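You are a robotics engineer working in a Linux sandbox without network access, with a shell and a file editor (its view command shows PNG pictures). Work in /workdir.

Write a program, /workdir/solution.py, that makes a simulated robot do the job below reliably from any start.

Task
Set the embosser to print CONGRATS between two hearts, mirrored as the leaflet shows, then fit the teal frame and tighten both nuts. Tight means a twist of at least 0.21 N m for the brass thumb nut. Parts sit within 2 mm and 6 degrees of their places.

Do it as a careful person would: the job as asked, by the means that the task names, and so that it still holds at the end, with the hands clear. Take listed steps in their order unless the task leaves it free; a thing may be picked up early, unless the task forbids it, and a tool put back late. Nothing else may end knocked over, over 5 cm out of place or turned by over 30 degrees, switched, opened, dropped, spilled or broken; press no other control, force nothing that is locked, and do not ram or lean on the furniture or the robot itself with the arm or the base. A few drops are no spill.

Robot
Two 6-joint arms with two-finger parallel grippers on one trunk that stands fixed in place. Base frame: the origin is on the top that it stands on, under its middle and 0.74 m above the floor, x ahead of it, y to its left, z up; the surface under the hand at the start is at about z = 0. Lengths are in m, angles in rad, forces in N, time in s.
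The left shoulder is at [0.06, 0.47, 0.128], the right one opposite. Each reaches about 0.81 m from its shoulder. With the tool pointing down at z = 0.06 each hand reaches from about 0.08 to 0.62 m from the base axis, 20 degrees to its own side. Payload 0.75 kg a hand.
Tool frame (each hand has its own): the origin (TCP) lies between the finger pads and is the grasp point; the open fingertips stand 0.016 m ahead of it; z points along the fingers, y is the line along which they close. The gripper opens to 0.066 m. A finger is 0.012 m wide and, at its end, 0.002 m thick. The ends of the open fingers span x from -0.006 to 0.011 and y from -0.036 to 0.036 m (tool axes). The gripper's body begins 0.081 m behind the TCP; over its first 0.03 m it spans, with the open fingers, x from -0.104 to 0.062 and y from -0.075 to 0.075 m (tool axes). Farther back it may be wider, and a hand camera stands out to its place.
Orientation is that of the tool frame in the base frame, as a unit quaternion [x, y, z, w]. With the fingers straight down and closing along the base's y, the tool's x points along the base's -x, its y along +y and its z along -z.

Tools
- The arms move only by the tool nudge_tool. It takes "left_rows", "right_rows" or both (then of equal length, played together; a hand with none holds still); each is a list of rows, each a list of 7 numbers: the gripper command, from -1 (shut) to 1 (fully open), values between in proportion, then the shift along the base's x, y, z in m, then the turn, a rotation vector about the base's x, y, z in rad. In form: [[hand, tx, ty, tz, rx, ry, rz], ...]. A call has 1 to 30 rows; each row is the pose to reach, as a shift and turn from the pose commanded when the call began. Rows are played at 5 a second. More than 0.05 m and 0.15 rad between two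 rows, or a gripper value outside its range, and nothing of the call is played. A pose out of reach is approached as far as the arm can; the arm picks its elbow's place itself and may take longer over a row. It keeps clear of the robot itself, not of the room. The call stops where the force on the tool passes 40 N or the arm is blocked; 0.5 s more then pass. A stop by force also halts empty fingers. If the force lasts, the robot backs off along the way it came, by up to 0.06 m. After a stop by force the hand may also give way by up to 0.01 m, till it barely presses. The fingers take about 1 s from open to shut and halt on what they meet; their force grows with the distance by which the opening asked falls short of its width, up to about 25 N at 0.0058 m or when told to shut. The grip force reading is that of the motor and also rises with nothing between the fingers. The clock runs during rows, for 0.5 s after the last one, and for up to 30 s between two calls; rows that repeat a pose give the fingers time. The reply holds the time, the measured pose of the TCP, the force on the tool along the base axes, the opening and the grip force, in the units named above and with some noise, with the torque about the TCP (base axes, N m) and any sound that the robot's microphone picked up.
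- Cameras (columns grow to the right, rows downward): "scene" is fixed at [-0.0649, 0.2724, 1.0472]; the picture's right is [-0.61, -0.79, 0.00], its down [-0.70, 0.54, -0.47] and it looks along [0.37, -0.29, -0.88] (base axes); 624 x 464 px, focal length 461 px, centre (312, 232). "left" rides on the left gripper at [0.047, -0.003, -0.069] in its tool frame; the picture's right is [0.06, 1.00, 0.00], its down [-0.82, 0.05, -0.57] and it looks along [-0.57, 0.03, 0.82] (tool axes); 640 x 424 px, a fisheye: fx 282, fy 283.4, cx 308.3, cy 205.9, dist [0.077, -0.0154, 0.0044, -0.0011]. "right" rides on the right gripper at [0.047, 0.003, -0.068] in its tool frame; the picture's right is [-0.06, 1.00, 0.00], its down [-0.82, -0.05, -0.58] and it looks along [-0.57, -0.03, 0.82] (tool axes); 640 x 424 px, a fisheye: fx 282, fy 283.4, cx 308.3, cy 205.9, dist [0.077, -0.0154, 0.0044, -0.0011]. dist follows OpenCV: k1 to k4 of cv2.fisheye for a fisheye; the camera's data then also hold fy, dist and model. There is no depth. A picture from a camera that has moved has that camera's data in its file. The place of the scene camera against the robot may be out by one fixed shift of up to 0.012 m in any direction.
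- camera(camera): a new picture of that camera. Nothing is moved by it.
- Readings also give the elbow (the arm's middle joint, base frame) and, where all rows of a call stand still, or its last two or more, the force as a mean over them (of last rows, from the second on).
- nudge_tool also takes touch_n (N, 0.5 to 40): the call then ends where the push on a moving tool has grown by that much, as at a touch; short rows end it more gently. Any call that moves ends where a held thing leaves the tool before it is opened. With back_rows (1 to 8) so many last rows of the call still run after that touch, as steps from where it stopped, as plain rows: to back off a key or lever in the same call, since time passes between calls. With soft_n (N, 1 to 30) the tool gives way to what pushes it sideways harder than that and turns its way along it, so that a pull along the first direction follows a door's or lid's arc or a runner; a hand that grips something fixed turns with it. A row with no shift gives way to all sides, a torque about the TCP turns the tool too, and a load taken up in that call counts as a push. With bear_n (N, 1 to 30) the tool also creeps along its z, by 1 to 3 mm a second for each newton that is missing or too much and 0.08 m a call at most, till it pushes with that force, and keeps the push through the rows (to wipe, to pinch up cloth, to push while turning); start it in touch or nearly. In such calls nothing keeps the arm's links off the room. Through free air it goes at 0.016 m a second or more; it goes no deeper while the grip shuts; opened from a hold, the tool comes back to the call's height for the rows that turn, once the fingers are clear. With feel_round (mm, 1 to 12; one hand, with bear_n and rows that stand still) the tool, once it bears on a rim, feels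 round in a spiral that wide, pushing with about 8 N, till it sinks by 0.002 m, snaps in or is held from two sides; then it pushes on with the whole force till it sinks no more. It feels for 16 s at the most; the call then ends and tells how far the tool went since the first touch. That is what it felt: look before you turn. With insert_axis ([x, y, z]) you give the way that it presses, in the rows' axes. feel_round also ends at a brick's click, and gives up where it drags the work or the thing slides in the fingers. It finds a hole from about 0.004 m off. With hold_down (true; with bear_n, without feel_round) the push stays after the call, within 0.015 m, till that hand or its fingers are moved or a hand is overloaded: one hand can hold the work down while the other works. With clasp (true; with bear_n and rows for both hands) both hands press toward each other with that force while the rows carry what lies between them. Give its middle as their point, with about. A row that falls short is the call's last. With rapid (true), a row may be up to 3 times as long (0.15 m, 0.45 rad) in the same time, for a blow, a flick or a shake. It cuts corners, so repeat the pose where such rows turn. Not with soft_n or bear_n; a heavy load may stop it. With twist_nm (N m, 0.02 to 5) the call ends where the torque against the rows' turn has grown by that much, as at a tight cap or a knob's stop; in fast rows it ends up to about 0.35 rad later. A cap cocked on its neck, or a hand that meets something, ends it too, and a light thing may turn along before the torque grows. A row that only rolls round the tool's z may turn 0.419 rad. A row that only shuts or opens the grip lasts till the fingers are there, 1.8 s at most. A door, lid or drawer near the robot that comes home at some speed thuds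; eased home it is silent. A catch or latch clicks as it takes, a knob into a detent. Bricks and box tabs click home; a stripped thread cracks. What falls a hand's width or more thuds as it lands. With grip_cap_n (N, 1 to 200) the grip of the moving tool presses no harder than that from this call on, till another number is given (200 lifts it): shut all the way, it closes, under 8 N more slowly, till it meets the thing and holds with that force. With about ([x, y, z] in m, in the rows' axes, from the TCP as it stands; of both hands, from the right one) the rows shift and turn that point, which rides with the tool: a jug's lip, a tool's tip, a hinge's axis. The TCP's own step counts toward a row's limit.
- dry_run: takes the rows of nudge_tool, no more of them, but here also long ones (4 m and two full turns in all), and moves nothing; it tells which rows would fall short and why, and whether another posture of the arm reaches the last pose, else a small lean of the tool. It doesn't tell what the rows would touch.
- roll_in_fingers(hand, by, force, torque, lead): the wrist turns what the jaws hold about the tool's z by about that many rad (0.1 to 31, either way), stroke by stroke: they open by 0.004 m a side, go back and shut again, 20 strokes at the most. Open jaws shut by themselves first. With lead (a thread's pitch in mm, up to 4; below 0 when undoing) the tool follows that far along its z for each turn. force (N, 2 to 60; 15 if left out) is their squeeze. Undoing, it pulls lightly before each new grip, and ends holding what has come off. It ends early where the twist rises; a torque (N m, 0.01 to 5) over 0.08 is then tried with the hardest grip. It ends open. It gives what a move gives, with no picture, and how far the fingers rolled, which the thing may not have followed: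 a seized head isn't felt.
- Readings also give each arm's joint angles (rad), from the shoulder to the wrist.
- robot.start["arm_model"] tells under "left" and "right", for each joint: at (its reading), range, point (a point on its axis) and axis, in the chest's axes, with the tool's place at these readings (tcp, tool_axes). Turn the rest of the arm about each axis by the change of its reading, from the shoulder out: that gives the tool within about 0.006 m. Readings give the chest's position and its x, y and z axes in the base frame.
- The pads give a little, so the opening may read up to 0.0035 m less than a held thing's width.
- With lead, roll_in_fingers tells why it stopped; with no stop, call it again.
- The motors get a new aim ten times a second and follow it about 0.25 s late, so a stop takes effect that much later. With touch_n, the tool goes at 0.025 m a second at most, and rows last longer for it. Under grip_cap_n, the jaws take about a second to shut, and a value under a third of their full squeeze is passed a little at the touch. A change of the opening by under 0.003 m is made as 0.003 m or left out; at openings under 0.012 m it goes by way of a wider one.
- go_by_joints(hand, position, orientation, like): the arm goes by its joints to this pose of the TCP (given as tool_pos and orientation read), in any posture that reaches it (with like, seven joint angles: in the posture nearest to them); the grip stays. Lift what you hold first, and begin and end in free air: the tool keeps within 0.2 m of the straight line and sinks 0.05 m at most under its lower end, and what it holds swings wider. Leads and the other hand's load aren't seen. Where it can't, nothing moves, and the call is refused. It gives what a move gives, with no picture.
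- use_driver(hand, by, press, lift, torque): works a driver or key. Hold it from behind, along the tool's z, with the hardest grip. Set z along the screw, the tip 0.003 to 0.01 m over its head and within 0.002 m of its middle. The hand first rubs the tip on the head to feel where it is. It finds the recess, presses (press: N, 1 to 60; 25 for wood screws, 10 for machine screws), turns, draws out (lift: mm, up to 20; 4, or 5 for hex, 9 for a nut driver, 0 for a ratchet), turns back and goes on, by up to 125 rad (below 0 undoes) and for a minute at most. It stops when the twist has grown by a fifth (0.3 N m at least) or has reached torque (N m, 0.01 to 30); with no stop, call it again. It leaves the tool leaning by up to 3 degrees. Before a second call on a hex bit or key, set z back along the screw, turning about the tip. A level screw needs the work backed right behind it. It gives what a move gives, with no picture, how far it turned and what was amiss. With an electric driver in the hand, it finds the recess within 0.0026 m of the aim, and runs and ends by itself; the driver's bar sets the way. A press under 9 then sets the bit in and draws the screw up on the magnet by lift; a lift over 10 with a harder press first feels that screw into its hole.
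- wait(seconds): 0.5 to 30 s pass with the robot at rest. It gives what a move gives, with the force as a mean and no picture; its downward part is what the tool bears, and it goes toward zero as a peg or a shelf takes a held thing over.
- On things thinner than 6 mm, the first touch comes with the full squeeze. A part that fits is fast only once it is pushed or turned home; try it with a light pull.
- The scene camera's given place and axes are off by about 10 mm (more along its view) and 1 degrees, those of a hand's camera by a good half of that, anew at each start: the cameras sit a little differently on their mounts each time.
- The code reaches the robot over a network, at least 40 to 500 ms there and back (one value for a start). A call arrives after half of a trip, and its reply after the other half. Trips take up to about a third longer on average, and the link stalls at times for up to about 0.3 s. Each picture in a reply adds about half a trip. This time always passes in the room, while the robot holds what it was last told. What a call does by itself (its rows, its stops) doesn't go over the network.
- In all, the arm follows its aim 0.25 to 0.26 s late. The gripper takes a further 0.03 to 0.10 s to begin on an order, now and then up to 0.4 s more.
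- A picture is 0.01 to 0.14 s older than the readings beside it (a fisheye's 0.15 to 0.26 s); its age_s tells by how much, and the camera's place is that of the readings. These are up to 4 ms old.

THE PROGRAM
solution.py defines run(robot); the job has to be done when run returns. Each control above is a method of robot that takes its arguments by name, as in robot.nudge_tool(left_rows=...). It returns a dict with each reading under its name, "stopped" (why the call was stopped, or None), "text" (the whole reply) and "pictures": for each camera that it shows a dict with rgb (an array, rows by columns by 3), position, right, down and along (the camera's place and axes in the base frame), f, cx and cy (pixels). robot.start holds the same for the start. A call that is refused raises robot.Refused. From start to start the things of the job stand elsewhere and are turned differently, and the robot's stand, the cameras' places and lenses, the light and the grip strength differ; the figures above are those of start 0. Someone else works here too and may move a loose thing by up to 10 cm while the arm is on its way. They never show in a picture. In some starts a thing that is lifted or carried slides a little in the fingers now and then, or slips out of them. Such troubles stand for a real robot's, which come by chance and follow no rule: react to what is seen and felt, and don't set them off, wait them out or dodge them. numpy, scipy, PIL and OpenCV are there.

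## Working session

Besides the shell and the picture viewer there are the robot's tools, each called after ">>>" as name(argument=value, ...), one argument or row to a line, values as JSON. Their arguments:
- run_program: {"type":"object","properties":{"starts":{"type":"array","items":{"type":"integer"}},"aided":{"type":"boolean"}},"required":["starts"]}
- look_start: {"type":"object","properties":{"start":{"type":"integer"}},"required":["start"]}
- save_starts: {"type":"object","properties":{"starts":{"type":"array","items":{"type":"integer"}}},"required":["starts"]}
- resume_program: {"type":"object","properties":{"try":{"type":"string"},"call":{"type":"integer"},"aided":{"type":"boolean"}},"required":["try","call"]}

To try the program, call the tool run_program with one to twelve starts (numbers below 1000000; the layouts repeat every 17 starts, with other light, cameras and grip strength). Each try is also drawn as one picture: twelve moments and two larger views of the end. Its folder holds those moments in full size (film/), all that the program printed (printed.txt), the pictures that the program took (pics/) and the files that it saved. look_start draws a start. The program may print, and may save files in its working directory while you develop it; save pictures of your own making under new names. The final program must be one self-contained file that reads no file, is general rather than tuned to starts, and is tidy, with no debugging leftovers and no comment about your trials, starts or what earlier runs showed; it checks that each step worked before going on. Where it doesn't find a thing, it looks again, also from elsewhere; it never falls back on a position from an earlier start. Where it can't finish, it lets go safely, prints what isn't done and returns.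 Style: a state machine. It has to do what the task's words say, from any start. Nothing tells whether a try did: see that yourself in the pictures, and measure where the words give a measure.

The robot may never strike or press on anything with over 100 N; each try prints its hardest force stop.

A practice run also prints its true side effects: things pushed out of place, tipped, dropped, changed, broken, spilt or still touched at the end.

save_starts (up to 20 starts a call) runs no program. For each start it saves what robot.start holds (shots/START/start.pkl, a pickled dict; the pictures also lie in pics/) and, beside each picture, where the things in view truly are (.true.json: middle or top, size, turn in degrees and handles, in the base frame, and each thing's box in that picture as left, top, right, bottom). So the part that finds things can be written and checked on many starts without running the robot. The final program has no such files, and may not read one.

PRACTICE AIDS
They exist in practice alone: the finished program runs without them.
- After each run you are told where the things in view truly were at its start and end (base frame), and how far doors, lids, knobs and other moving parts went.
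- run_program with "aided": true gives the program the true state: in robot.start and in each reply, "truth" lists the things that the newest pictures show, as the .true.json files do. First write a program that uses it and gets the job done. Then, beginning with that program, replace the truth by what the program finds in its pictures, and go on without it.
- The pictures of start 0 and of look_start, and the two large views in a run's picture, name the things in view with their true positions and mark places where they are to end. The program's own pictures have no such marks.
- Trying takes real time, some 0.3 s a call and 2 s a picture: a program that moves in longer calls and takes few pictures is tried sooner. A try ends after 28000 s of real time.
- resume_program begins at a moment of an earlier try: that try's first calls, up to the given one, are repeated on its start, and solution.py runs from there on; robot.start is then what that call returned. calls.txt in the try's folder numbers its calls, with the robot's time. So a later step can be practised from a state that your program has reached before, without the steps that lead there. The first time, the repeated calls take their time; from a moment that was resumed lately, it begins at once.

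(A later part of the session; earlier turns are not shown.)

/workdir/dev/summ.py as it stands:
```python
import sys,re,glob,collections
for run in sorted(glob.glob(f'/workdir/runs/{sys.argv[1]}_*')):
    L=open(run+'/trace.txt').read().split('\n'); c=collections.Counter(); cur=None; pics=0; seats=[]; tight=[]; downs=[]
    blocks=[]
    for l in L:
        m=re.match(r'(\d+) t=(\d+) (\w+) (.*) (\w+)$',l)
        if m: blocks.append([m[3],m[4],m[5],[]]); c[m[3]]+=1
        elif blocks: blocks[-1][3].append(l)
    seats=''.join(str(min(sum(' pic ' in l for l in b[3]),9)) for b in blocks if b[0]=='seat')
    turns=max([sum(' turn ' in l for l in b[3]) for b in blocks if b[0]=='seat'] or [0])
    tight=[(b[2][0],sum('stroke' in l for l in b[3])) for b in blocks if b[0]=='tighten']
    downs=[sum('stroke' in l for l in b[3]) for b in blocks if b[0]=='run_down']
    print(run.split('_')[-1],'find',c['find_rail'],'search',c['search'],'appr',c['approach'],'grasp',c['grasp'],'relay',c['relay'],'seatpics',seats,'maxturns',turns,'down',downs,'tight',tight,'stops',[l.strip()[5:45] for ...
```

>>> run_program(
  starts=[171,173,174,175,176,179,181,182,185,186,187,189],
)

```text
start 171: the program ran to its end; ended at 1502 s after 605 calls; force stops 0; side effects: none; picture: runs/045_start171/film.png
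truly, at the start (base frame, m): embosser rail middle [0.301, -0.098, 0.021], turned -95.0 degrees; heart tile middle [0.181, 0.106, 0.013], turned 96.0 degrees; letter c tile middle [0.134, -0.292, 0.013], turned 25.0 degrees; letter o tile middle [0.195, -0.187, 0.013], turned -36.0 degrees; letter n tile middle [0.202, -0.02, 0.013], turned -112.0 degrees; letter g tile middle [0.16, 0.062, 0.013], turned -6.0 degrees; letter r tile middle [0.431, -0.468, 0.013], turned 11.0 degrees; letter a tile middle [0.161, -0.139, 0.013], turned -134.0 degrees; letter t tile middle [0.377, -0.477, 0.013], turned 66.0 degrees; letter s tile middle [0.174, -0.093, 0.013], turned -167.0 degrees; heart tile middle [0.27, 0.139, 0.013], turned 31.0 degrees; clamp frame middle [0.387, -0.123, 0.005], turned -88.0 degrees; brass thumb nut middle [0.398, 0.092, 0.009], turned 82.0 degrees; brass thumb nut middle [0.405, -0.379, 0.009], turned -153.0 degrees; paper crimper leaflet middle [0.539, 0.475, 0.133], turned -90.0 degrees; hand wheel middle [0.403, 0.475, 0.014], turned 90.0 degrees
truly, at the end (base frame, m): embosser rail middle [0.295, -0.096, 0.021], turned -93.0 degrees; heart tile middle [0.29, -0.191, 0.027], turned -93.0 degrees; letter c tile middle [0.291, -0.17, 0.027], turned -93.0 degrees; letter o tile middle [0.292, -0.149, 0.027], turned -93.0 degrees; letter n tile middle [0.294, -0.128, 0.027], turned 87.0 degrees; letter g tile middle [0.295, -0.106, 0.027], turned -93.0 degrees; letter r tile middle [0.296, -0.086, 0.027], turned -93.0 degrees; letter a tile middle [0.297, -0.065, 0.027], turned -93.0 degrees; letter t tile middle [0.298, -0.044, 0.027], turned -94.0 degrees; letter s tile middle [0.3, -0.023, 0.027], turned 87.0 degrees; heart tile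 middle [0.301, -0.002, 0.027], turned -94.0 degrees; clamp frame middle [0.295, -0.095, 0.025], turned -93.0 degrees; brass thumb nut middle [0.304, 0.047, 0.039], turned 12.0 degrees; brass thumb nut middle [0.287, -0.239, 0.039], turned 15.0 degrees; hand wheel middle [0.403, 0.475, 0.014], turned 90.0 degrees; bearing plate middle [0.193, 0.475, 0.005], turned -90.0 degrees
truly, parts that move: pink fudge box inner wall turns from 90 (shut) to 0 (open) degrees: -0 at the start, -0 to -0 on the way, -0 at the end; pink fudge box left front ear turns from 90 (shut) to 0 (open) degrees: -0 at the start, -0 to -0 on the way, -0 at the end
GRASP: the fingers did not close on the part for tile 7 (A)
the right nut holds a twist of 0.28 N m
the left nut holds a twist of 0.28 N m
the job is done
errors [array([-0. ,  0.2, -0. , -1.1, -0.5, -0.9]), array([-1.1, -0.5,  0.4,  3.2, -1.2, -0.5])] clock 1501.9

start 173: the program ran to its end; ended at 1617 s after 660 calls; force stops 0; side effects: none; picture: runs/045_start173/film.png
truly, at the start (base frame, m): embosser rail middle [0.401, -0.125, 0.021], turned -90.0 degrees; heart tile middle [0.32, -0.114, 0.013], turned 168.0 degrees; letter c tile middle [0.381, -0.322, 0.013], turned -175.0 degrees; letter o tile middle [0.306, -0.169, 0.013], turned 26.0 degrees; letter n tile middle [0.377, 0.1, 0.013], turned 95.0 degrees; letter g tile middle [0.345, 0.147, 0.013], turned -51.0 degrees; letter r tile middle [0.298, -0.39, 0.013], turned -135.0 degrees; letter a tile middle [0.196, -0.346, 0.013], turned 24.0 degrees; letter t tile middle [0.555, -0.428, 0.013], turned -40.0 degrees; letter s tile middle [0.195, 0.007, 0.013], turned -178.0 degrees; heart tile middle [0.213, -0.269, 0.013], turned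 -89.0 degrees; clamp frame middle [0.5, -0.161, 0.005], turned -93.0 degrees; brass thumb nut middle [0.5, 0.039, 0.009], turned 137.0 degrees; brass thumb nut middle [0.613, -0.379, 0.009], turned 78.0 degrees; letter p tile middle [0.443, -0.35, 0.013], turned -97.0 degrees; letter e tile middle [0.288, -0.265, 0.013], turned -86.0 degrees
truly, at the end (base frame, m): embosser rail middle [0.401, -0.125, 0.021], turned -90.0 degrees; heart tile middle [0.401, -0.219, 0.027], turned -90.0 degrees; letter c tile middle [0.401, -0.199, 0.027], turned -90.0 degrees; letter o tile middle [0.401, -0.177, 0.027], turned -90.0 degrees; letter n tile middle [0.401, -0.157, 0.027], turned -90.0 degrees; letter g tile middle [0.401, -0.136, 0.027], turned -90.0 degrees; letter r tile middle [0.4, -0.114, 0.027], turned -90.0 degrees; letter a tile middle [0.4, -0.094, 0.027], turned -90.0 degrees; letter t tile middle [0.401, -0.073, 0.027], turned -90.0 degrees; letter s tile middle [0.401, -0.052, 0.027], turned -90.0 degrees; heart tile middle [0.4, -0.031, 0.027], turned -90.0 degrees; clamp frame middle [0.401, -0.124, 0.025], turned -90.0 degrees; brass thumb nut middle [0.4, 0.018, 0.039], turned -22.0 degrees; brass thumb nut middle [0.402, -0.268, 0.039], turned -138.0 degrees; steel thumb nut middle [0.333, 0.335, 0.009], turned 90.0 degrees; brass bush middle [0.417, 0.296, 0.027], turned -90.0 degrees
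truly, parts that move: pink fudge box inner wall turns from 90 (shut) to 0 (open) degrees: -0 at the start, -0 to -0 on the way, -0 at the end; pink fudge box wall top turns from 90 (shut) to 0 (open) degrees: -0 at the start, -0 to -0 on the way, -0 at the end; pink fudge box left front ear turns from 90 (shut) to 0 (open) degrees: -0 at the start, -0 to -0 on the way, -0 at the end
the right nut holds a twist of 0.28 N m
the left nut holds a twist of 0.28 N m
the job is done
errors [array([ 1.6,  0.1, -0.1, -3.9, -1.4, -2.8]), array([ 0.4,  0.3, -0.7, -1.4,  0.5, -1.9])] clock 1617.1

start 174: the program ran to its end; ended at 1443 s after 622 calls; force stops 0; side effects: none; picture: runs/045_start174/film.png
truly, at the start (base frame, m): embosser rail middle [0.306, -0.111, 0.021], turned -90.0 degrees; heart tile middle [0.17, -0.013, 0.013], turned -70.0 degrees; letter c tile middle [0.346, -0.506, 0.013], turned -105.0 degrees; letter o tile middle [0.116, -0.335, 0.013], turned 176.0 degrees; letter n tile middle [0.225, -0.216, 0.013], turned -37.0 degrees; letter g tile middle [0.425, 0.165, 0.013], turned 170.0 degrees; letter r tile middle [0.13, -0.266, 0.013], turned -7.0 degrees; letter a tile middle [0.215, -0.166, 0.013], turned 62.0 degrees; letter t tile middle [0.231, -0.328, 0.013], turned 167.0 degrees; letter s tile middle [0.169, -0.069, 0.013], turned -146.0 degrees; heart tile middle [0.306, 0.117, 0.013], turned -130.0 degrees; clamp frame middle [0.393, -0.145, 0.005], turned -90.0 degrees; brass thumb nut middle [0.376, 0.089, 0.009], turned 16.0 degrees; brass thumb nut middle [0.285, -0.368, 0.009], turned 85.0 degrees; paper crimper leaflet middle [0.539, 0.475, 0.133], turned -90.0 degrees; hand wheel middle [0.403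, 0.475, 0.014], turned 90.0 degrees
truly, at the end (base frame, m): embosser rail middle [0.306, -0.112, 0.021], turned -91.0 degrees; heart tile middle [0.305, -0.206, 0.027], turned -91.0 degrees; letter c tile middle [0.305, -0.185, 0.027], turned -91.0 degrees; letter o tile middle [0.305, -0.164, 0.027], turned 89.0 degrees; letter n tile middle [0.306, -0.143, 0.027], turned -91.0 degrees; letter g tile middle [0.306, -0.122, 0.027], turned -91.0 degrees; letter r tile middle [0.306, -0.101, 0.027], turned -91.0 degrees; letter a tile middle [0.307, -0.08, 0.027], turned -91.0 degrees; letter t tile middle [0.307, -0.059, 0.027], turned -91.0 degrees; letter s tile middle [0.307, -0.038, 0.027], turned 89.0 degrees; heart tile middle [0.308, -0.017, 0.027], turned -91.0 degrees; clamp frame middle [0.306, -0.111, 0.025], turned -91.0 degrees; brass thumb nut middle [0.309, 0.031, 0.039], turned -51.0 degrees; brass thumb nut middle [0.304, -0.255, 0.039], turned -162.0 degrees; hand wheel middle [0.403, 0.475, 0.014], turned 90.0 degrees; drive roller middle [0.379, 0.296, 0.068], turned -90.0 degrees
truly, parts that move: pink fudge box inner wall turns from 90 (shut) to 0 (open) degrees: -0 at the start, -0 to -0 on the way, -0 at the end
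the right nut holds a twist of 0.28 N m
the left nut holds a twist of 0.28 N m
the job is done
errors [array([ 0.4,  0.1, -0.3, -0.9,  0.1, -1.6]), array([-1.6, -0.5,  0.4,  3.6,  1. , -1.1])] clock 1442.9

start 175: the program ran to its end; ended at 1574 s after 622 calls; force stops 0; side effects: none; picture: runs/045_start175/film.png
truly, at the start (base frame, m): embosser rail middle [0.344, -0.213, 0.021], turned 92.0 degrees; heart tile middle [0.138, -0.164, 0.013], turned -142.0 degrees; letter c tile middle [0.303, -0.426, 0.013], turned 82.0 degrees; letter o tile middle [0.25, -0.557, 0.013], turned -41.0 degrees; letter n tile middle [0.253, -0.168, 0.013], turned -50.0 degrees; letter g tile middle [0.226, 0.041, 0.013], turned -110.0 degrees; letter r tile middle [0.198, -0.265, 0.013], turned -140.0 degrees; letter a tile middle [0.277, -0.09, 0.013], turned 146.0 degrees; letter t tile middle [0.319, -0.503, 0.013], turned -87.0 degrees; letter s tile middle [0.153, -0.106, 0.013], turned 108.0 degrees; heart tile middle [0.34, -0.002, 0.013], turned 93.0 degrees; clamp frame middle [0.455, -0.178, 0.005], turned -91.0 degrees; brass thumb nut middle [0.491, 0.113, 0.009], turned -20.0 degrees; brass thumb nut middle [0.467, -0.392, 0.009], turned 103.0 degrees; idle roller middle [0.429, 0.604, 0.061], turned -90.0 degrees; hand wheel middle [0.453, 0.425, 0.014], turned 90.0 degrees
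truly, at the end (base frame, m): embosser rail middle [0.341, -0.214, 0.021], turned 92.0 degrees; heart tile middle [0.338, -0.119, 0.027], turned -88.0 degrees; letter c tile middle [0.343, -0.287, 0.027], turned -88.0 degrees; letter o tile middle [0.343, -0.266, 0.027], turned -88.0 degrees; letter n tile middle [0.342, -0.245, 0.027], turned -88.0 degrees; letter g tile middle [0.341, -0.225, 0.027], turned -88.0 degrees; letter r tile middle [0.34, -0.203, 0.027], turned -88.0 degrees; letter a tile middle [0.339, -0.183, 0.027], turned -88.0 degrees; letter t tile middle [0.339, -0.161, 0.027], turned -88.0 degrees; letter s tile middle [0.338, -0.14, 0.027], turned 92.0 degrees; heart tile middle [0.344, -0.308, 0.027], turned -88.0 degrees; clamp frame middle [0.34, -0.213, 0.025], turned -88.0 degrees; brass thumb nut middle [0.336, -0.071, 0.039], turned 158.0 degrees; brass thumb nut middle [0.345, -0.357, 0.039], turned -50.0 degrees; bearing plate middle [0.243, 0.425, 0.005], turned -90.0 degrees; steel thumb nut middle [0.283, 0.565, 0.009], turned 90.0 degrees
truly, parts that move: pink fudge box inner wall turns from 90 (shut) to 0 (open) degrees: -0 at the start, -0 to -0 on the way, -0 at the end; pink fudge box wall top turns from 90 (shut) to 0 (open) degrees: -0 at the start, -0 to -0 on the way, -0 at the end
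the right nut holds a twist of 0.24 N m
the left nut holds a twist of 0.26 N m
the job is done
errors [array([ 0.8,  0.3, -0.3, -2.8, -0.1,  3.6]), array([-0.6,  0.2, -0.9,  1.7,  0.7,  1.3])] clock 1573.6

start 176: the program ran to its end; ended at 1671 s after 735 calls; force stops 0; side effects: none; picture: runs/045_start176/film.png
truly, at the start (base frame, m): embosser rail middle [0.411, -0.162, 0.021], turned -91.0 degrees; heart tile middle [0.176, 0.048, 0.013], turned 179.0 degrees; letter c tile middle [0.236, -0.315, 0.013], turned -162.0 degrees; letter o tile middle [0.5, -0.471, 0.013], turned 80.0 degrees; letter n tile middle [0.25, -0.123, 0.013], turned 101.0 degrees; letter g tile middle [0.335, 0.041, 0.013], turned 54.0 degrees; letter r tile middle [0.34, -0.142, 0.013], turned -88.0 degrees; letter a tile middle [0.289, -0.221, 0.013], turned -175.0 degrees; letter t tile middle [0.615, -0.417, 0.013], turned -29.0 degrees; letter s tile middle [0.157, -0.17, 0.013], turned 103.0 degrees; heart tile middle [0.297, -0.098, 0.013], turned -21.0 degrees; clamp frame middle [0.49, -0.124, 0.005], turned -88.0 degrees; brass thumb nut middle [0.388, 0.123, 0.009], turned 123.0 degrees; brass thumb nut middle [0.4, -0.49, 0.009], turned 60.0 degrees; letter e tile middle [0.288, -0.265, 0.013], turned -86.0 degrees; brass bush middle [0.417, 0.234, 0.027], turned -90.0 degrees
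truly, at the end (base frame, m): embosser rail middle [0.402, -0.164, 0.021], turned -87.0 degrees; heart tile middle [0.397, -0.07, 0.027], turned -87.0 degrees; letter c tile middle [0.405, -0.237, 0.027], turned -87.0 degrees; letter o tile middle [0.404, -0.216, 0.027], turned 93.0 degrees; letter n tile middle [0.403, -0.195, 0.027], turned 93.0 degrees; letter g tile middle [0.402, -0.174, 0.027], turned -87.0 degrees; letter r tile middle [0.401, -0.154, 0.027], turned -87.0 degrees; letter a tile middle [0.4, -0.133, 0.027], turned -87.0 degrees; letter t tile middle [0.399, -0.111, 0.027], turned -87.0 degrees; letter s tile middle [0.398, -0.091, 0.027], turned 92.0 degrees; heart tile middle [0.406, -0.258, 0.027], turned -87.0 degrees; clamp frame middle [0.402, -0.163, 0.025], turned -87.0 degrees; brass thumb nut middle [0.394, -0.021, 0.039], turned 30.0 degrees; brass thumb nut middle [0.409, -0.307, 0.039], turned -121.0 degrees; bearing plate middle [0.293, 0.475, 0.005], turned -90.0 degrees; steel thumb nut middle [0.333, 0.335, 0.009], turned 90.0 degrees
truly, parts that move: pink fudge box inner wall turns from 90 (shut) to 0 (open) degrees: -0 at the start, -0 to -0 on the way, -0 at the end; pink fudge box wall top turns from 90 (shut) to 0 (open) degrees: -0 at the start, -0 to -0 on the way, -0 at the end; pink fudge box left front ear turns from 90 (shut) to 0 (open) degrees: -0 at the start, -0 to -0 on the way, -0 at the end
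the right nut holds a twist of 0.28 N m
the left nut holds a twist of 0.28 N m
the job is done
errors [array([-1.5, -0.4, -0. ,  3.3, -0.2, -1.5]), array([ 0.9, -0.3, -0.1, -1.9, -1.6, -1.1])] clock 1670.9

start 179: the program ran to its end; ended at 1336 s after 624 calls; force stops 0; side effects: none; picture: runs/045_start179/film.png
truly, at the start (base frame, m): embosser rail middle [0.319, -0.169, 0.021], turned -88.0 degrees; heart tile middle [0.163, -0.049, 0.013], turned 27.0 degrees; letter c tile middle [0.187, -0.185, 0.013], turned 54.0 degrees; letter o tile middle [0.043, -0.204, 0.013], turned 0.0 degrees; letter n tile middle [0.232, -0.133, 0.013], turned 80.0 degrees; letter g tile middle [0.21, -0.08, 0.013], turned 63.0 degrees; letter r tile middle [0.144, -0.366, 0.013], turned -46.0 degrees; letter a tile middle [0.194, 0.059, 0.013], turned 13.0 degrees; letter t tile middle [0.181, -0.246, 0.013], turned -158.0 degrees; letter s tile middle [0.236, 0.035, 0.013], turned -157.0 degrees; heart tile middle [0.211, -0.473, 0.013], turned 116.0 degrees; clamp frame middle [0.4, -0.189, 0.005], turned -91.0 degrees; brass thumb nut middle [0.307, 0.069, 0.009], turned 85.0 degrees; brass thumb nut middle [0.414, -0.405, 0.009], turned 115.0 degrees; paper crimper leaflet middle [0.539, 0.425, 0.133], turned -90.0 degrees; hand wheel middle [0.403, 0.425, 0.014], turned 90.0 degrees
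truly, at the end (base frame, m): embosser rail middle [0.317, -0.17, 0.021], turned -88.0 degrees; heart tile middle [0.32, -0.264, 0.027], turned -88.0 degrees; letter c tile middle [0.32, -0.243, 0.027], turned -88.0 degrees; letter o tile middle [0.319, -0.222, 0.027], turned -88.0 degrees; letter n tile middle [0.318, -0.201, 0.027], turned 92.0 degrees; letter g tile middle [0.317, -0.18, 0.027], turned -88.0 degrees; letter r tile middle [0.316, -0.159, 0.027], turned -88.0 degrees; letter a tile middle [0.315, -0.138, 0.027], turned -88.0 degrees; letter t tile middle [0.315, -0.117, 0.027], turned -88.0 degrees; letter s tile middle [0.314, -0.097, 0.027], turned 92.0 degrees; heart tile middle [0.313, -0.075, 0.027], turned -88.0 degrees; clamp frame middle [0.316, -0.169, 0.025], turned -88.0 degrees; brass thumb nut middle [0.312, -0.027, 0.039], turned -36.0 degrees; brass thumb nut middle [0.323, -0.312, 0.039], turned -66.0 degrees; letter p tile middle [0.343, -0.4, 0.013], turned -97.0 degrees; hand wheel middle [0.403, 0.425, 0.014], turned 90.0 degrees
the right nut holds a twist of 0.28 N m
the left nut holds a twist of 0.28 N m
the job is done
errors [array([ 0.8,  0.3, -0.5, -2.1, -0.3, -2.1]), array([-0.3, -0.2, -0.3,  0.6, -0. ,  3.6])] clock 1336.1

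start 181: the program ran to its end; ended at 1448 s after 586 calls; force stops 0; side effects: none; picture: runs/045_start181/film.png
truly, at the start (base frame, m): embosser rail middle [0.365, -0.082, 0.021], turned 94.0 degrees; heart tile middle [0.134, -0.093, 0.013], turned -25.0 degrees; letter c tile middle [0.219, -0.224, 0.013], turned -35.0 degrees; letter o tile middle [0.296, -0.106, 0.013], turned 154.0 degrees; letter n tile middle [0.327, 0.129, 0.013], turned 178.0 degrees; letter g tile middle [0.276, -0.209, 0.013], turned -57.0 degrees; letter r tile middle [0.221, -0.344, 0.013], turned -157.0 degrees; letter a tile middle [0.268, -0.409, 0.013], turned -19.0 degrees; letter t tile middle [0.388, -0.355, 0.013], turned 136.0 degrees; letter s tile middle [0.256, -0.019, 0.013], turned -146.0 degrees; heart tile middle [0.196, -0.109, 0.013], turned 37.0 degrees; clamp frame middle [0.477, -0.122, 0.005], turned -96.0 degrees; brass thumb nut middle [0.585, 0.172, 0.009], turned -168.0 degrees; brass thumb nut middle [0.503, -0.414, 0.009], turned 92.0 degrees; brass bush middle [0.417, 0.234, 0.027], turned -90.0 degrees; spacer sleeve middle [0.479, 0.234, 0.066], turned -90.0 degrees
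truly, at the end (base frame, m): embosser rail middle [0.364, -0.081, 0.021], turned 94.0 degrees; heart tile middle [0.357, 0.013, 0.027], turned -86.0 degrees; letter c tile middle [0.368, -0.154, 0.027], turned -86.0 degrees; letter o tile middle [0.367, -0.134, 0.027], turned 94.0 degrees; letter n tile middle [0.365, -0.112, 0.027], turned 94.0 degrees; letter g tile middle [0.364, -0.092, 0.027], turned -86.0 degrees; letter r tile middle [0.363, -0.07, 0.027], turned -86.0 degrees; letter a tile middle [0.361, -0.049, 0.027], turned -86.0 degrees; letter t tile middle [0.36, -0.029, 0.027], turned -87.0 degrees; letter s tile middle [0.359, -0.008, 0.027], turned 94.0 degrees; heart tile middle [0.37, -0.175, 0.027], turned -86.0 degrees; clamp frame middle [0.364, -0.08, 0.025], turned -86.0 degrees; brass thumb nut middle [0.354, 0.061, 0.039], turned -165.0 degrees; brass thumb nut middle [0.373, -0.224, 0.039], turned -141.0 degrees; bearing plate middle [0.293, 0.475, 0.005], turned -90.0 degrees; steel thumb nut middle [0.333, 0.335, 0.009], turned 90.0 degrees
truly, parts that move: pink fudge box inner wall turns from 90 (shut) to 0 (open) degrees: -0 at the start, -0 to -0 on the way, -0 at the end; pink fudge box wall top turns from 90 (shut) to 0 (open) degrees: -0 at the start, -0 to -0 on the way, -0 at the end
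the right nut holds a twist of 0.28 N m
the left nut holds a twist of 0.28 N m
the job is done
errors [array([ 2. , -0.1,  0. , -4.2, -2. ,  0.4]), array([ 0.5,  0.4, -0.8, -2.3,  0.6,  2.3])] clock 1447.6

start 182: the program ran to its end; ended at 1411 s after 626 calls; force stops 0; side effects: none; picture: runs/045_start182/film.png
truly, at the start (base frame, m): embosser rail middle [0.364, -0.134, 0.021], turned -88.0 degrees; heart tile middle [0.26, -0.012, 0.013], turned 3.0 degrees; letter c tile middle [0.175, -0.258, 0.013], turned 53.0 degrees; letter o tile middle [0.555, -0.422, 0.013], turned 34.0 degrees; letter n tile middle [0.374, 0.08, 0.013], turned 173.0 degrees; letter g tile middle [0.189, -0.122, 0.013], turned 48.0 degrees; letter r tile middle [0.266, -0.43, 0.013], turned 4.0 degrees; letter a tile middle [0.269, -0.334, 0.013], turned -88.0 degrees; letter t tile middle [0.501, -0.475, 0.013], turned -98.0 degrees; letter s tile middle [0.271, 0.053, 0.013], turned -75.0 degrees; heart tile middle [0.134, -0.084, 0.013], turned 167.0 degrees; clamp frame middle [0.443, -0.145, 0.005], turned -90.0 degrees; brass thumb nut middle [0.441, 0.108, 0.009], turned 105.0 degrees; brass thumb nut middle [0.336, -0.405, 0.009], turned -100.0 degrees; letter p tile middle [0.393, -0.35, 0.013], turned -97.0 degrees; brass bush middle [0.367, 0.234, 0.027], turned -90.0 degrees
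truly, at the end (base frame, m): embosser rail middle [0.362, -0.134, 0.021], turned -89.0 degrees; heart tile middle [0.363, -0.228, 0.027], turned -89.0 degrees; letter c tile middle [0.363, -0.207, 0.027], turned -89.0 degrees; letter o tile middle [0.362, -0.186, 0.027], turned 91.0 degrees; letter n tile middle [0.362, -0.165, 0.027], turned 91.0 degrees; letter g tile middle [0.362, -0.145, 0.027], turned -89.0 degrees; letter r tile middle [0.361, -0.123, 0.027], turned -89.0 degrees; letter a tile middle [0.361, -0.102, 0.027], turned -89.0 degrees; letter t tile middle [0.361, -0.081, 0.027], turned -89.0 degrees; letter s tile middle [0.36, -0.06, 0.027], turned -89.0 degrees; heart tile middle [0.36, -0.04, 0.027], turned -89.0 degrees; clamp frame middle [0.362, -0.133, 0.025], turned -89.0 degrees; brass thumb nut middle [0.359, 0.009, 0.039], turned 50.0 degrees; brass thumb nut middle [0.364, -0.277, 0.039], turned 71.0 degrees; steel thumb nut middle [0.283, 0.335, 0.009], turned 90.0 degrees; letter p tile middle [0.393, -0.35, 0.013], turned -97.0 degrees
truly, parts that move: pink fudge box inner wall turns from 90 (shut) to 0 (open) degrees: -0 at the start, -0 to -0 on the way, -0 at the end; pink fudge box wall top turns from 90 (shut) to 0 (open) degrees: -0 at the start, -0 to -0 on the way, -0 at the end; pink fudge box left front ear turns from 90 (shut) to 0 (open) degrees: -0 at the start, -0 to -0 on the way, -0 at the end
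the right nut holds a twist of 0.28 N m
the left nut holds a twist of 0.28 N m
the job is done
errors [array([-0.5,  0.2, -0.5,  0.5,  1.6, -5.3]), array([ 1.3, -0.1, -0.1, -2.7, -1.2,  2. ])] clock 1410.6

start 185: the program ran to its end; ended at 1513 s after 626 calls; force stops 0; side effects: none; picture: runs/045_start185/film.png
truly, at the start (base frame, m): embosser rail middle [0.301, -0.255, 0.021], turned -85.0 degrees; heart tile middle [0.257, 0.139, 0.013], turned -81.0 degrees; letter c tile middle [0.256, 0.019, 0.013], turned 59.0 degrees; letter o tile middle [0.191, -0.317, 0.013], turned 135.0 degrees; letter n tile middle [0.106, -0.187, 0.013], turned -40.0 degrees; letter g tile middle [0.082, -0.312, 0.013], turned 160.0 degrees; letter r tile middle [0.189, -0.221, 0.013], turned 7.0 degrees; letter a tile middle [0.316, -0.526, 0.013], turned 85.0 degrees; letter t tile middle [0.253, -0.526, 0.013], turned -31.0 degrees; letter s tile middle [0.159, -0.159, 0.013], turned 10.0 degrees; heart tile middle [0.208, -0.074, 0.013], turned 141.0 degrees; clamp frame middle [0.399, -0.279, 0.005], turned -90.0 degrees; brass thumb nut middle [0.346, 0.04, 0.009], turned 71.0 degrees; brass thumb nut middle [0.469, -0.502, 0.009], turned -147.0 degrees; spacer sleeve middle [0.379, 0.134, 0.066], turned -90.0 degrees; brass bush middle [0.317, 0.134, 0.027], turned -90.0 degrees
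truly, at the end (base frame, m): embosser rail middle [0.298, -0.257, 0.021], turned -86.0 degrees; heart tile middle [0.292, -0.163, 0.027], turned -86.0 degrees; letter c tile middle [0.303, -0.33, 0.027], turned -86.0 degrees; letter o tile middle [0.302, -0.309, 0.027], turned -86.0 degrees; letter n tile middle [0.3, -0.288, 0.027], turned -86.0 degrees; letter g tile middle [0.299, -0.267, 0.027], turned -86.0 degrees; letter r tile middle [0.297, -0.246, 0.027], turned -86.0 degrees; letter a tile middle [0.296, -0.226, 0.027], turned -86.0 degrees; letter t tile middle [0.294, -0.205, 0.027], turned -86.0 degrees; letter s tile middle [0.293, -0.184, 0.027], turned -86.0 degrees; heart tile middle [0.305, -0.351, 0.027], turned -86.0 degrees; clamp frame middle [0.298, -0.256, 0.025], turned -86.0 degrees; brass thumb nut middle [0.289, -0.114, 0.039], turned 14.0 degrees; brass thumb nut middle [0.308, -0.4, 0.039], turned 32.0 degrees; letter p tile middle [0.343, -0.45, 0.013], turned -97.0 degrees; hand wheel middle [0.403, 0.375, 0.014], turned 90.0 degrees
the right nut holds a twist of 0.26 N m
the left nut holds a twist of 0.28 N m
the job is done
errors [array([ 1.9,  0.1, -0.1, -3.7, -0.8,  1.9]), array([-2.5, -0.7,  0.2,  4.6,  2.4,  4.7])] clock 1513.0

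start 186: the program ran to its end; ended at 1808 s after 696 calls; force stops 0; side effects: none; picture: runs/045_start186/film.png
truly, at the start (base frame, m): embosser rail middle [0.403, -0.158, 0.021], turned -89.0 degrees; heart tile middle [0.232, -0.08, 0.013], turned -135.0 degrees; letter c tile middle [0.33, -0.128, 0.013], turned 48.0 degrees; letter o tile middle [0.368, -0.447, 0.013], turned -110.0 degrees; letter n tile middle [0.533, 0.111, 0.013], turned -153.0 degrees; letter g tile middle [0.453, 0.151, 0.013], turned -66.0 degrees; letter r tile middle [0.57, -0.435, 0.013], turned -160.0 degrees; letter a tile middle [0.296, -0.312, 0.013], turned 111.0 degrees; letter t tile middle [0.229, -0.432, 0.013], turned 170.0 degrees; letter s tile middle [0.336, 0.118, 0.013], turned -165.0 degrees; heart tile middle [0.296, -0.184, 0.013], turned 30.0 degrees; clamp frame middle [0.49, -0.159, 0.005], turned -83.0 degrees; brass thumb nut middle [0.427, 0.036, 0.009], turned 89.0 degrees; brass thumb nut middle [0.463, -0.422, 0.009], turned -171.0 degrees; letter p tile middle [0.443, -0.35, 0.013], turned -97.0 degrees; letter e tile middle [0.288, -0.265, 0.013], turned -86.0 degrees
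truly, at the end (base frame, m): embosser rail middle [0.4, -0.159, 0.021], turned -87.0 degrees; heart tile middle [0.396, -0.064, 0.027], turned -87.0 degrees; letter c tile middle [0.404, -0.232, 0.027], turned -87.0 degrees; letter o tile middle [0.403, -0.211, 0.027], turned -87.0 degrees; letter n tile middle [0.402, -0.19, 0.027], turned 93.0 degrees; letter g tile middle [0.401, -0.169, 0.027], turned -87.0 degrees; letter r tile middle [0.4, -0.149, 0.027], turned -87.0 degrees; letter a tile middle [0.399, -0.127, 0.027], turned -87.0 degrees; letter t tile middle [0.398, -0.107, 0.027], turned -87.0 degrees; letter s tile middle [0.397, -0.086, 0.027], turned 93.0 degrees; heart tile middle [0.404, -0.253, 0.027], turned -87.0 degrees; clamp frame middle [0.401, -0.159, 0.025], turned -88.0 degrees; brass thumb nut middle [0.394, -0.016, 0.039], turned 29.0 degrees; brass thumb nut middle [0.407, -0.302, 0.039], turned 7.0 degrees; bearing plate middle [0.293, 0.475, 0.005], turned -90.0 degrees; steel thumb nut middle [0.333, 0.335, 0.009], turned 90.0 degrees
truly, parts that move: pink fudge box inner wall turns from 90 (shut) to 0 (open) degrees: -0 at the start, -0 to -0 on the way, -0 at the end; pink fudge box wall top turns from 90 (shut) to 0 (open) degrees: -0 at the start, -0 to -0 on the way, -0 at the end
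the right nut holds a twist of 0.28 N m
the left nut holds a twist of 0.28 N m
the job is done
errors [array([ 0.1,  0. ,  0.2, -4. ,  1.7, -2. ]), array([ 1.4,  0.2, -1.2, -0.1, -2.9,  1.7])] clock 1807.5

start 187: the program ran to its end; ended at 1547 s after 647 calls; force stops 0; side effects: none; picture: runs/045_start187/film.png
truly, at the start (base frame, m): embosser rail middle [0.312, -0.127, 0.021], turned -89.0 degrees; heart tile middle [0.224, -0.059, 0.013], turned 88.0 degrees; letter c tile middle [0.252, 0.169, 0.013], turned -141.0 degrees; letter o tile middle [0.213, -0.189, 0.013], turned -85.0 degrees; letter n tile middle [0.226, 0.067, 0.013], turned 113.0 degrees; letter g tile middle [0.25, 0.225, 0.013], turned -159.0 degrees; letter r tile middle [0.17, -0.336, 0.013], turned -38.0 degrees; letter a tile middle [0.094, -0.205, 0.013], turned -20.0 degrees; letter t tile middle [0.166, -0.389, 0.013], turned -26.0 degrees; letter s tile middle [0.145, -0.136, 0.013], turned -135.0 degrees; heart tile middle [0.103, 0.011, 0.013], turned -133.0 degrees; clamp frame middle [0.4, -0.142, 0.005], turned -88.0 degrees; brass thumb nut middle [0.292, 0.106, 0.009], turned -1.0 degrees; brass thumb nut middle [0.277, -0.343, 0.009], turned -9.0 degrees; paper crimper leaflet middle [0.539, 0.475, 0.133], turned -90.0 degrees; hand wheel middle [0.403, 0.475, 0.014], turned 90.0 degrees
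truly, at the end (base frame, m): embosser rail middle [0.31, -0.128, 0.021], turned -89.0 degrees; heart tile middle [0.311, -0.222, 0.027], turned -89.0 degrees; letter c tile middle [0.311, -0.201, 0.027], turned -89.0 degrees; letter o tile middle [0.311, -0.18, 0.027], turned -89.0 degrees; letter n tile middle [0.31, -0.159, 0.027], turned 91.0 degrees; letter g tile middle [0.31, -0.138, 0.027], turned -89.0 degrees; letter r tile middle [0.31, -0.117, 0.027], turned -89.0 degrees; letter a tile middle [0.31, -0.096, 0.027], turned -89.0 degrees; letter t tile middle [0.31, -0.075, 0.027], turned -89.0 degrees; letter s tile middle [0.309, -0.054, 0.027], turned 91.0 degrees; heart tile middle [0.309, -0.033, 0.027], turned -90.0 degrees; clamp frame middle [0.31, -0.127, 0.025], turned -89.0 degrees; brass thumb nut middle [0.309, 0.015, 0.039], turned -60.0 degrees; brass thumb nut middle [0.312, -0.271, 0.039], turned 108.0 degrees; hand wheel middle [0.403, 0.475, 0.014], turned 90.0 degrees; drive roller middle [0.379, 0.296, 0.068], turned -90.0 degrees
truly, parts that move: pink fudge box inner wall turns from 90 (shut) to 0 (open) degrees: -0 at the start, -0 to -0 on the way, -0 at the end
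the right nut holds a twist of 0.28 N m
the left nut holds a twist of 0.28 N m
the job is done
errors [array([ 1. ,  0.1, -0.3, -2.2,  1.3, -2.8]), array([-0.7,  0.1, -0.2,  0.7,  3.1,  1. ])] clock 1546.5

start 189: the program ran to its end; ended at 1644 s after 680 calls; force stops 0; side effects: none; picture: runs/045_start189/film.png
truly, at the start (base frame, m): embosser rail middle [0.401, -0.161, 0.021], turned -99.0 degrees; heart tile middle [0.242, 0.044, 0.013], turned 11.0 degrees; letter c tile middle [0.239, -0.204, 0.013], turned 9.0 degrees; letter o tile middle [0.504, -0.404, 0.013], turned -119.0 degrees; letter n tile middle [0.56, 0.083, 0.013], turned -43.0 degrees; letter g tile middle [0.217, -0.058, 0.013], turned 122.0 degrees; letter r tile middle [0.414, -0.444, 0.013], turned -101.0 degrees; letter a tile middle [0.306, -0.225, 0.013], turned -9.0 degrees; letter t tile middle [0.38, -0.38, 0.013], turned -116.0 degrees; letter s tile middle [0.463, 0.087, 0.013], turned 12.0 degrees; heart tile middle [0.331, -0.462, 0.013], turned 114.0 degrees; clamp frame middle [0.493, -0.195, 0.005], turned -90.0 degrees; brass thumb nut middle [0.505, 0.053, 0.009], turned -86.0 degrees; brass thumb nut middle [0.516, -0.475, 0.009], turned 28.0 degrees; idle roller middle [0.479, 0.604, 0.061], turned -90.0 degrees; letter e tile middle [0.288, -0.315, 0.013], turned -86.0 degrees
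truly, at the end (base frame, m): embosser rail middle [0.402, -0.161, 0.021], turned -100.0 degrees; heart tile middle [0.418, -0.068, 0.027], turned -100.0 degrees; letter c tile middle [0.389, -0.234, 0.027], turned -100.0 degrees; letter o tile middle [0.393, -0.213, 0.027], turned -100.0 degrees; letter n tile middle [0.396, -0.193, 0.027], turned 80.0 degrees; letter g tile middle [0.4, -0.171, 0.027], turned -100.0 degrees; letter r tile middle [0.404, -0.151, 0.027], turned -100.0 degrees; letter a tile middle [0.407, -0.131, 0.027], turned -100.0 degrees; letter t tile middle [0.411, -0.11, 0.027], turned -100.0 degrees; letter s tile middle [0.415, -0.089, 0.027], turned -100.0 degrees; heart tile middle [0.385, -0.254, 0.027], turned -100.0 degrees; clamp frame middle [0.402, -0.161, 0.025], turned -100.0 degrees; brass thumb nut middle [0.426, -0.021, 0.039], turned -170.0 degrees; brass thumb nut middle [0.377, -0.302, 0.039], turned 134.0 degrees; bearing plate middle [0.293, 0.425, 0.005], turned -90.0 degrees; steel thumb nut middle [0.333, 0.565, 0.009], turned 90.0 degrees
truly, parts that move: pink fudge box inner wall turns from 90 (shut) to 0 (open) degrees: -0 at the start, -0 to -0 on the way, -0 at the end
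the right nut holds a twist of 0.28 N m
the left nut holds a twist of 0.28 N m
the job is done
errors [array([ 0.4,  0.1, -0.6,  2.1, -2.4, -0.5]), array([-1.4, -0.4,  0.1,  0.3,  1.6, -1.6])] clock 1644.2
```

```bash
cd /workdir; python3 dev/summ.py 045 2>&1 | cut -c1-160; grep -n -E "STOP" -B8 -A16 runs/045_start171/trace.txt | grep -v -E "turn [0-9]" | cut -c1-190 | sed -E 's/ (♥|C|O|N|G|R|A|T|S):[0-9]+\/[0-9]+!?//g'
```

```text
start171 find 1 search 1 appr 14 grasp 14 relay 0 seatpics 1111124111323 maxturns 24 down [13, 14] tight [('r', 8), ('l', 8)] stops ['the fingers did not close 
start173 find 1 search 1 appr 16 grasp 15 relay 2 seatpics 1121211112336 maxturns 14 down [14, 15] tight [('r', 8), ('l', 8)] stops []
start174 find 1 search 0 appr 16 grasp 16 relay 3 seatpics 1112111111329 maxturns 15 down [14, 14] tight [('r', 8), ('l', 8)] stops []
start175 find 1 search 5 appr 14 grasp 13 relay 0 seatpics 1111111111229 maxturns 23 down [14, 16] tight [('r', 13), ('r', 11)] stops []
start176 find 6 search 0 appr 14 grasp 14 relay 1 seatpics 1111121431623 maxturns 15 down [14, 16] tight [('r', 8), ('r', 9)] stops []
start179 find 1 search 1 appr 16 grasp 15 relay 2 seatpics 1111411111322 maxturns 22 down [14, 15] tight [('r', 8), ('l', 8)] stops []
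start181 find 1 search 0 appr 15 grasp 15 relay 2 seatpics 11112111113213 maxturns 17 down [14, 15] tight [('r', 8), ('l', 8)] stops []
start182 find 2 search 0 appr 16 grasp 15 relay 2 seatpics 1112111111225 maxturns 10 down [13, 15] tight [('r', 8), ('l', 8)] stops []
start185 find 1 search 0 appr 17 grasp 17 relay 4 seatpics 1111111111222 maxturns 7 down [14, 15] tight [('r', 10), ('r', 8)] stops []
start186 find 1 search 0 appr 16 grasp 16 relay 3 seatpics 1131111112333 maxturns 19 down [14, 15] tight [('r', 8), ('r', 8)] stops []
start187 find 1 search 4 appr 19 grasp 17 relay 4 seatpics 1212111421222 maxturns 14 down [14, 14] tight [('r', 8), ('l', 8)] stops []
start189 find 1 search 0 appr 15 grasp 15 relay 2 seatpics 1131121313323 maxturns 19 down [15, 16] tight [('r', 8), ('r', 8)] stops []
139-159 t=379 verify tile 6 (R) right
140-   pic 160 right rail:124/128 frame:74/76 parts PA[S]EnT♥n
141-   done True [ 0.8 -0.1 -0.1  2.  -3.4  3. ]
142-160 t=379 choose tile 6 (R) right
143-   grip right [ 162.5 -140.1   -0.1] direct True cost 0.8 open 0.038 q [1.27, 0.16, 2.08, 0.02, 0.91, -2.64] cpu 0.2
144-160 t=379 approach tile 7 (A) right
145-   pic 164 right rail:22/25 parts P[A][S]EnT♥n
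146-164 t=395 grasp tile 7 (A) right
147:   STOP the fingers did not close on the part for tile 7 (A)
148-166 t=402 recover tile 7 (A) right
149-   pic 169 right rail:22/27 parts P[S]EnT♥n[A]
150-169 t=406 choose tile 7 (A) right
151-   grip right [ 103.9 -100.8   -0. ] direct True cost 0.6 open 0.038 q [1.45, 0.24, 1.97, 0.02, 0.94, -2.49] cpu 0.1
152-169 t=406 approach tile 7 (A) right
153-   pic 172 right  parts PSEnT♥n[A]
154-172 t=412 grasp tile 7 (A) right
155-   opening 0.018
156-175 t=420 choose tile 7 (A) right
157-175 t=420 carry tile 7 (A) right
158-   pic 178 right rail:108/110 frame:75/76 parts P[S]EnT♥n held [ 1.1 -0.2 -3.5 -0.1 13.5  0.9]
159-178 t=434 seat tile 7 (A) right
160-   pic 180 right rail:80/99 frame:67/67 parts PSEnT♥n held [ 1.2 -0.2 -3.8 -1.6 17.   1.6]
```

```bash
cd /workdir; grep -n -E "find_rail" -B3 -A4 runs/045_start176/trace.txt | grep -v -E "turn [0-9]" | tail -n +6 | cut -c1-170 | sed -E 's/ (♥|C|O|N|G|R|A|T|S):[0-9]+\/[0-9]+!?//g'; echo; grep -n -E "find_rail" -B3 -A4 runs/045_start182/trace.txt | tail -n +6 | cut -c1-170 | sed -E 's/ (♥|C|O|N|G|R|A|T|S):[0-9]+\/[0-9]+!?//g'
```

```text
--
363-465 t=1092 choose the left nut left
364-465 t=1092 carry the left nut left
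365-   pic 467 left rail:20/26! frame:22/31! nut:53/60 parts EP held [-0.9 -0.2 -0.4 -1.5 12.9 -0. ]
366:467 t=1096 find_rail the left nut left
367-   pic 469 left rail:71/74 frame:89/138 nut:53/60 parts EP held [-1.  -0.2 -0.3 -1.9 15.4 -0. ]
368-   pic 471 left rail:28/31 frame:28/53! nut:53/60 parts EP held [-1.  -0.2 -0.3 -2.2 15.9 -0. ]
369-   pic 473 left frame:5/9! nut:50/60 parts [E]P held [-1.  -0.3 -0.2 -2.1 16.7 -0. ]
370-   pic 475 left rail:34/37 frame:35/62 nut:51/61 parts EP held [-1.  -0.3 -0.2 -2.4 17.2 -0. ]
371-475 t=1113 choose the left nut left
372-475 t=1113 carry the left nut left
373-   pic 477 left rail:20/26! frame:19/38! nut:47/60 parts EP held [-1.  -0.3 -0.3 -2.5 16.7 -0. ]
374:477 t=1118 find_rail the left nut left
375-   pic 479 left rail:73/74 frame:85/138 nut:51/60 parts EP held [-1.  -0.3 -0.2 -2.9 17.1 -0. ]
376-   pic 481 left rail:27/30 frame:25/50! nut:53/60 parts EP held [-1.  -0.3 -0.2 -3.  17.4 -0. ]
377-   pic 483 left frame:5/8! nut:52/61 parts [E]P held [-1.  -0.3 -0.3 -3.1 17.6 -0. ]
378-   pic 485 left rail:34/37 frame:34/61 nut:51/61 parts EP held [-1.1 -0.3 -0.2 -3.1 18.  -0. ]
379-485 t=1134 choose the left nut left
380-485 t=1134 carry the left nut left
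381-   pic 487 left rail:19/25! frame:21/40! nut:53/61 parts EP held [-1.  -0.3 -0.3 -3.3 17.4 -0. ]
382:487 t=1139 find_rail the left nut left
383-   pic 489 left rail:73/74 frame:86/142 nut:53/60 parts EP held [-1.  -0.3 -0.2 -3.7 17.9 -0. ]
384-   pic 491 left rail:26/29 frame:26/50! nut:52/60 parts EP held [-1.  -0.3 -0.3 -3.7 18.2 -0. ]
385-   pic 493 left frame:2/8! nut:54/61 parts [E]P held [-1.  -0.3 -0.3 -3.7 18.4 -0. ]
386-   pic 495 left rail:32/35 frame:33/56 nut:53/61 parts EP held [-1.  -0.3 -0.3 -3.8 18.4 -0. ]
387-495 t=1155 choose the left nut left
388-495 t=1155 carry the left nut left
389-   pic 497 left rail:21/26! frame:21/41! nut:50/61 parts EP held [-1.  -0.3 -0.3 -4.  17.4 -0. ]
390:497 t=1160 find_rail the left nut left
391-   pic 499 left rail:73/74 frame:88/139 nut:53/60 parts EP held [-1.  -0.3 -0.3 -4.1 17.4 -0. ]
392-   pic 501 left rail:28/31 frame:26/51! nut:54/61 parts EP held [-1.  -0.3 -0.3 -4.3 17.6 -0. ]
393-   pic 503 left frame:3/8! nut:54/61 parts [E]P held [-1.  -0.3 -0.3 -4.4 18.2 -0. ]
394-   pic 505 left rail:33/36 frame:35/59 nut:54/61 parts EP held [-1.  -0.3 -0.3 -4.4 18.7 -0. ]
395-505 t=1177 choose the left nut left
396-505 t=1177 carry the left nut left
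397-   pic 507 left rail:23/26! frame:19/40! nut:49/61 parts EP held [-1.  -0.3 -0.4 -4.4 17.7 -0. ]
398:507 t=1182 find_rail the left nut left
399-   pic 509 left rail:73/74 frame:88/136 nut:53/60 parts EP held [-1.  -0.4 -0.3 -4.4 17.5 -0. ]
400-   pic 511 left rail:28/30 frame:25/50! nut:55/60 parts EP held [-1.  -0.4 -0.3 -4.8 18.1 -0. ]
401-   pic 513 left frame:4/7! nut:53/61 parts [E]P held [-1.  -0.4 -0.4 -4.9 18.3 -0. ]
402-   pic 515 left rail:34/37 frame:34/63! nut:53/61 parts EP held [-1.  -0.4 -0.4 -5.  17.8 -0. ]

--
255-274 t=633 approach the frame right
256-   pic 277 right rail:54/62 frame:10/93! parts EPnn
257-277 t=641 choose the frame right
258:277 t=641 find_rail the frame right
259-   pic 279 right rail:164/172 parts EPnn
260-   pic 281 right rail:150/155 frame:78/102 parts E[P]nn
261-   pic 283 right rail:157/163 frame:76/76 parts E[P][n]n
262-283 t=655 choose the frame right
```

```bash
cd /workdir; sed -n '403,450p' runs/045_start176/trace.txt | cut -c1-170 | sed -E 's/ (♥|C|O|N|G|R|A|T|S):[0-9]+\/[0-9]+!?//g' | grep -v "turn [0-9]" | head -24; grep -n -E "find_rail" -B4 runs/044_start172/trace.txt | tail -5 | cut -c1-170; python3 dev/rp.py 045_start176 2 "(120,0,520,300)" 2 467 507 -467 517
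```

```text
515 t=1198 choose the left nut left
515 t=1198 carry the left nut left
   pic 517 left rail:18/25! frame:31/39 nut:50/60 parts EP held [-0.9 -0.3 -0.4 -3.8 17.6 -0. ]
517 t=1203 seat the left nut left
   pic 519 left rail:12/12 frame:25/38! nut:51/61 parts EP held [-0.8 -0.3 -0.5 -3.6 16.8 -0. ]
   pic 521 left rail:10/12 frame:18/36! nut:50/61 parts EP held [-0.7 -0.3 -0.6 -3.5 16.1 -0. ]
   pic 523 left rail:9/11 frame:13/35! nut:48/61 parts EP held [-0.7 -0.3 -0.7 -3.3 15.3 -0. ]
523 t=1212 release the left nut left
526 t=1218 verify the left nut left
   pic 527 left rail:16/16 frame:34/47 nut:61/67 parts EP
   done True [-0.8  0.6  5.9 -1.2 -1.4 -0. ]
527 t=1218 choose the left nut left
527 t=1218 run_down the left nut left
   pic 532 right rail:18/18 frame:7/10! nut:60/67 parts EP
   pic 538 right rail:13/14 frame:13/18! nut:64/70 parts EP
   stroke 538 3.0 0.1 False [ 0.6 -0.2 20.4] h 4.35
   pic 544 right rail:14/15 frame:10/21! nut:63/69 parts EP
   stroke 544 3.0 0.1 False [ 0.5 -0.3 19. ] h 3.50
   pic 556 right rail:12/12 frame:10/15! nut:62/69 parts EP
   stroke 556 3.0 0.1 False [ 1.7  0.2 16.3] h 2.48
   pic 566 right rail:15/16 frame:10/21! nut:64/69 parts EP
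   stroke 566 3.0 0.1 False [-0.4 -0.2 20.2] h 1.81
   pic 578 right rail:15/15 frame:11/18! nut:60/67 parts EP
   stroke 578 3.0 0.1 False [ 1.1 -1.7 13. ] h 1.22
434-540 t=1295 carry the left nut left
435-   pic 542 left rail:41/42 frame:28/51! ♥:11/13! nut:49/58 parts EP held [-0.6  0.4 -1.3  6.8  8.9 -0. ]
436-542 t=1298 seat the left nut left
437-   pic 544 left rail:21/21! frame:22/45! nut:49/58 parts EP held [-0.5  0.3 -1.5  6.3  7.9 -0. ]
438:545 t=1304 find_rail the left nut left
```

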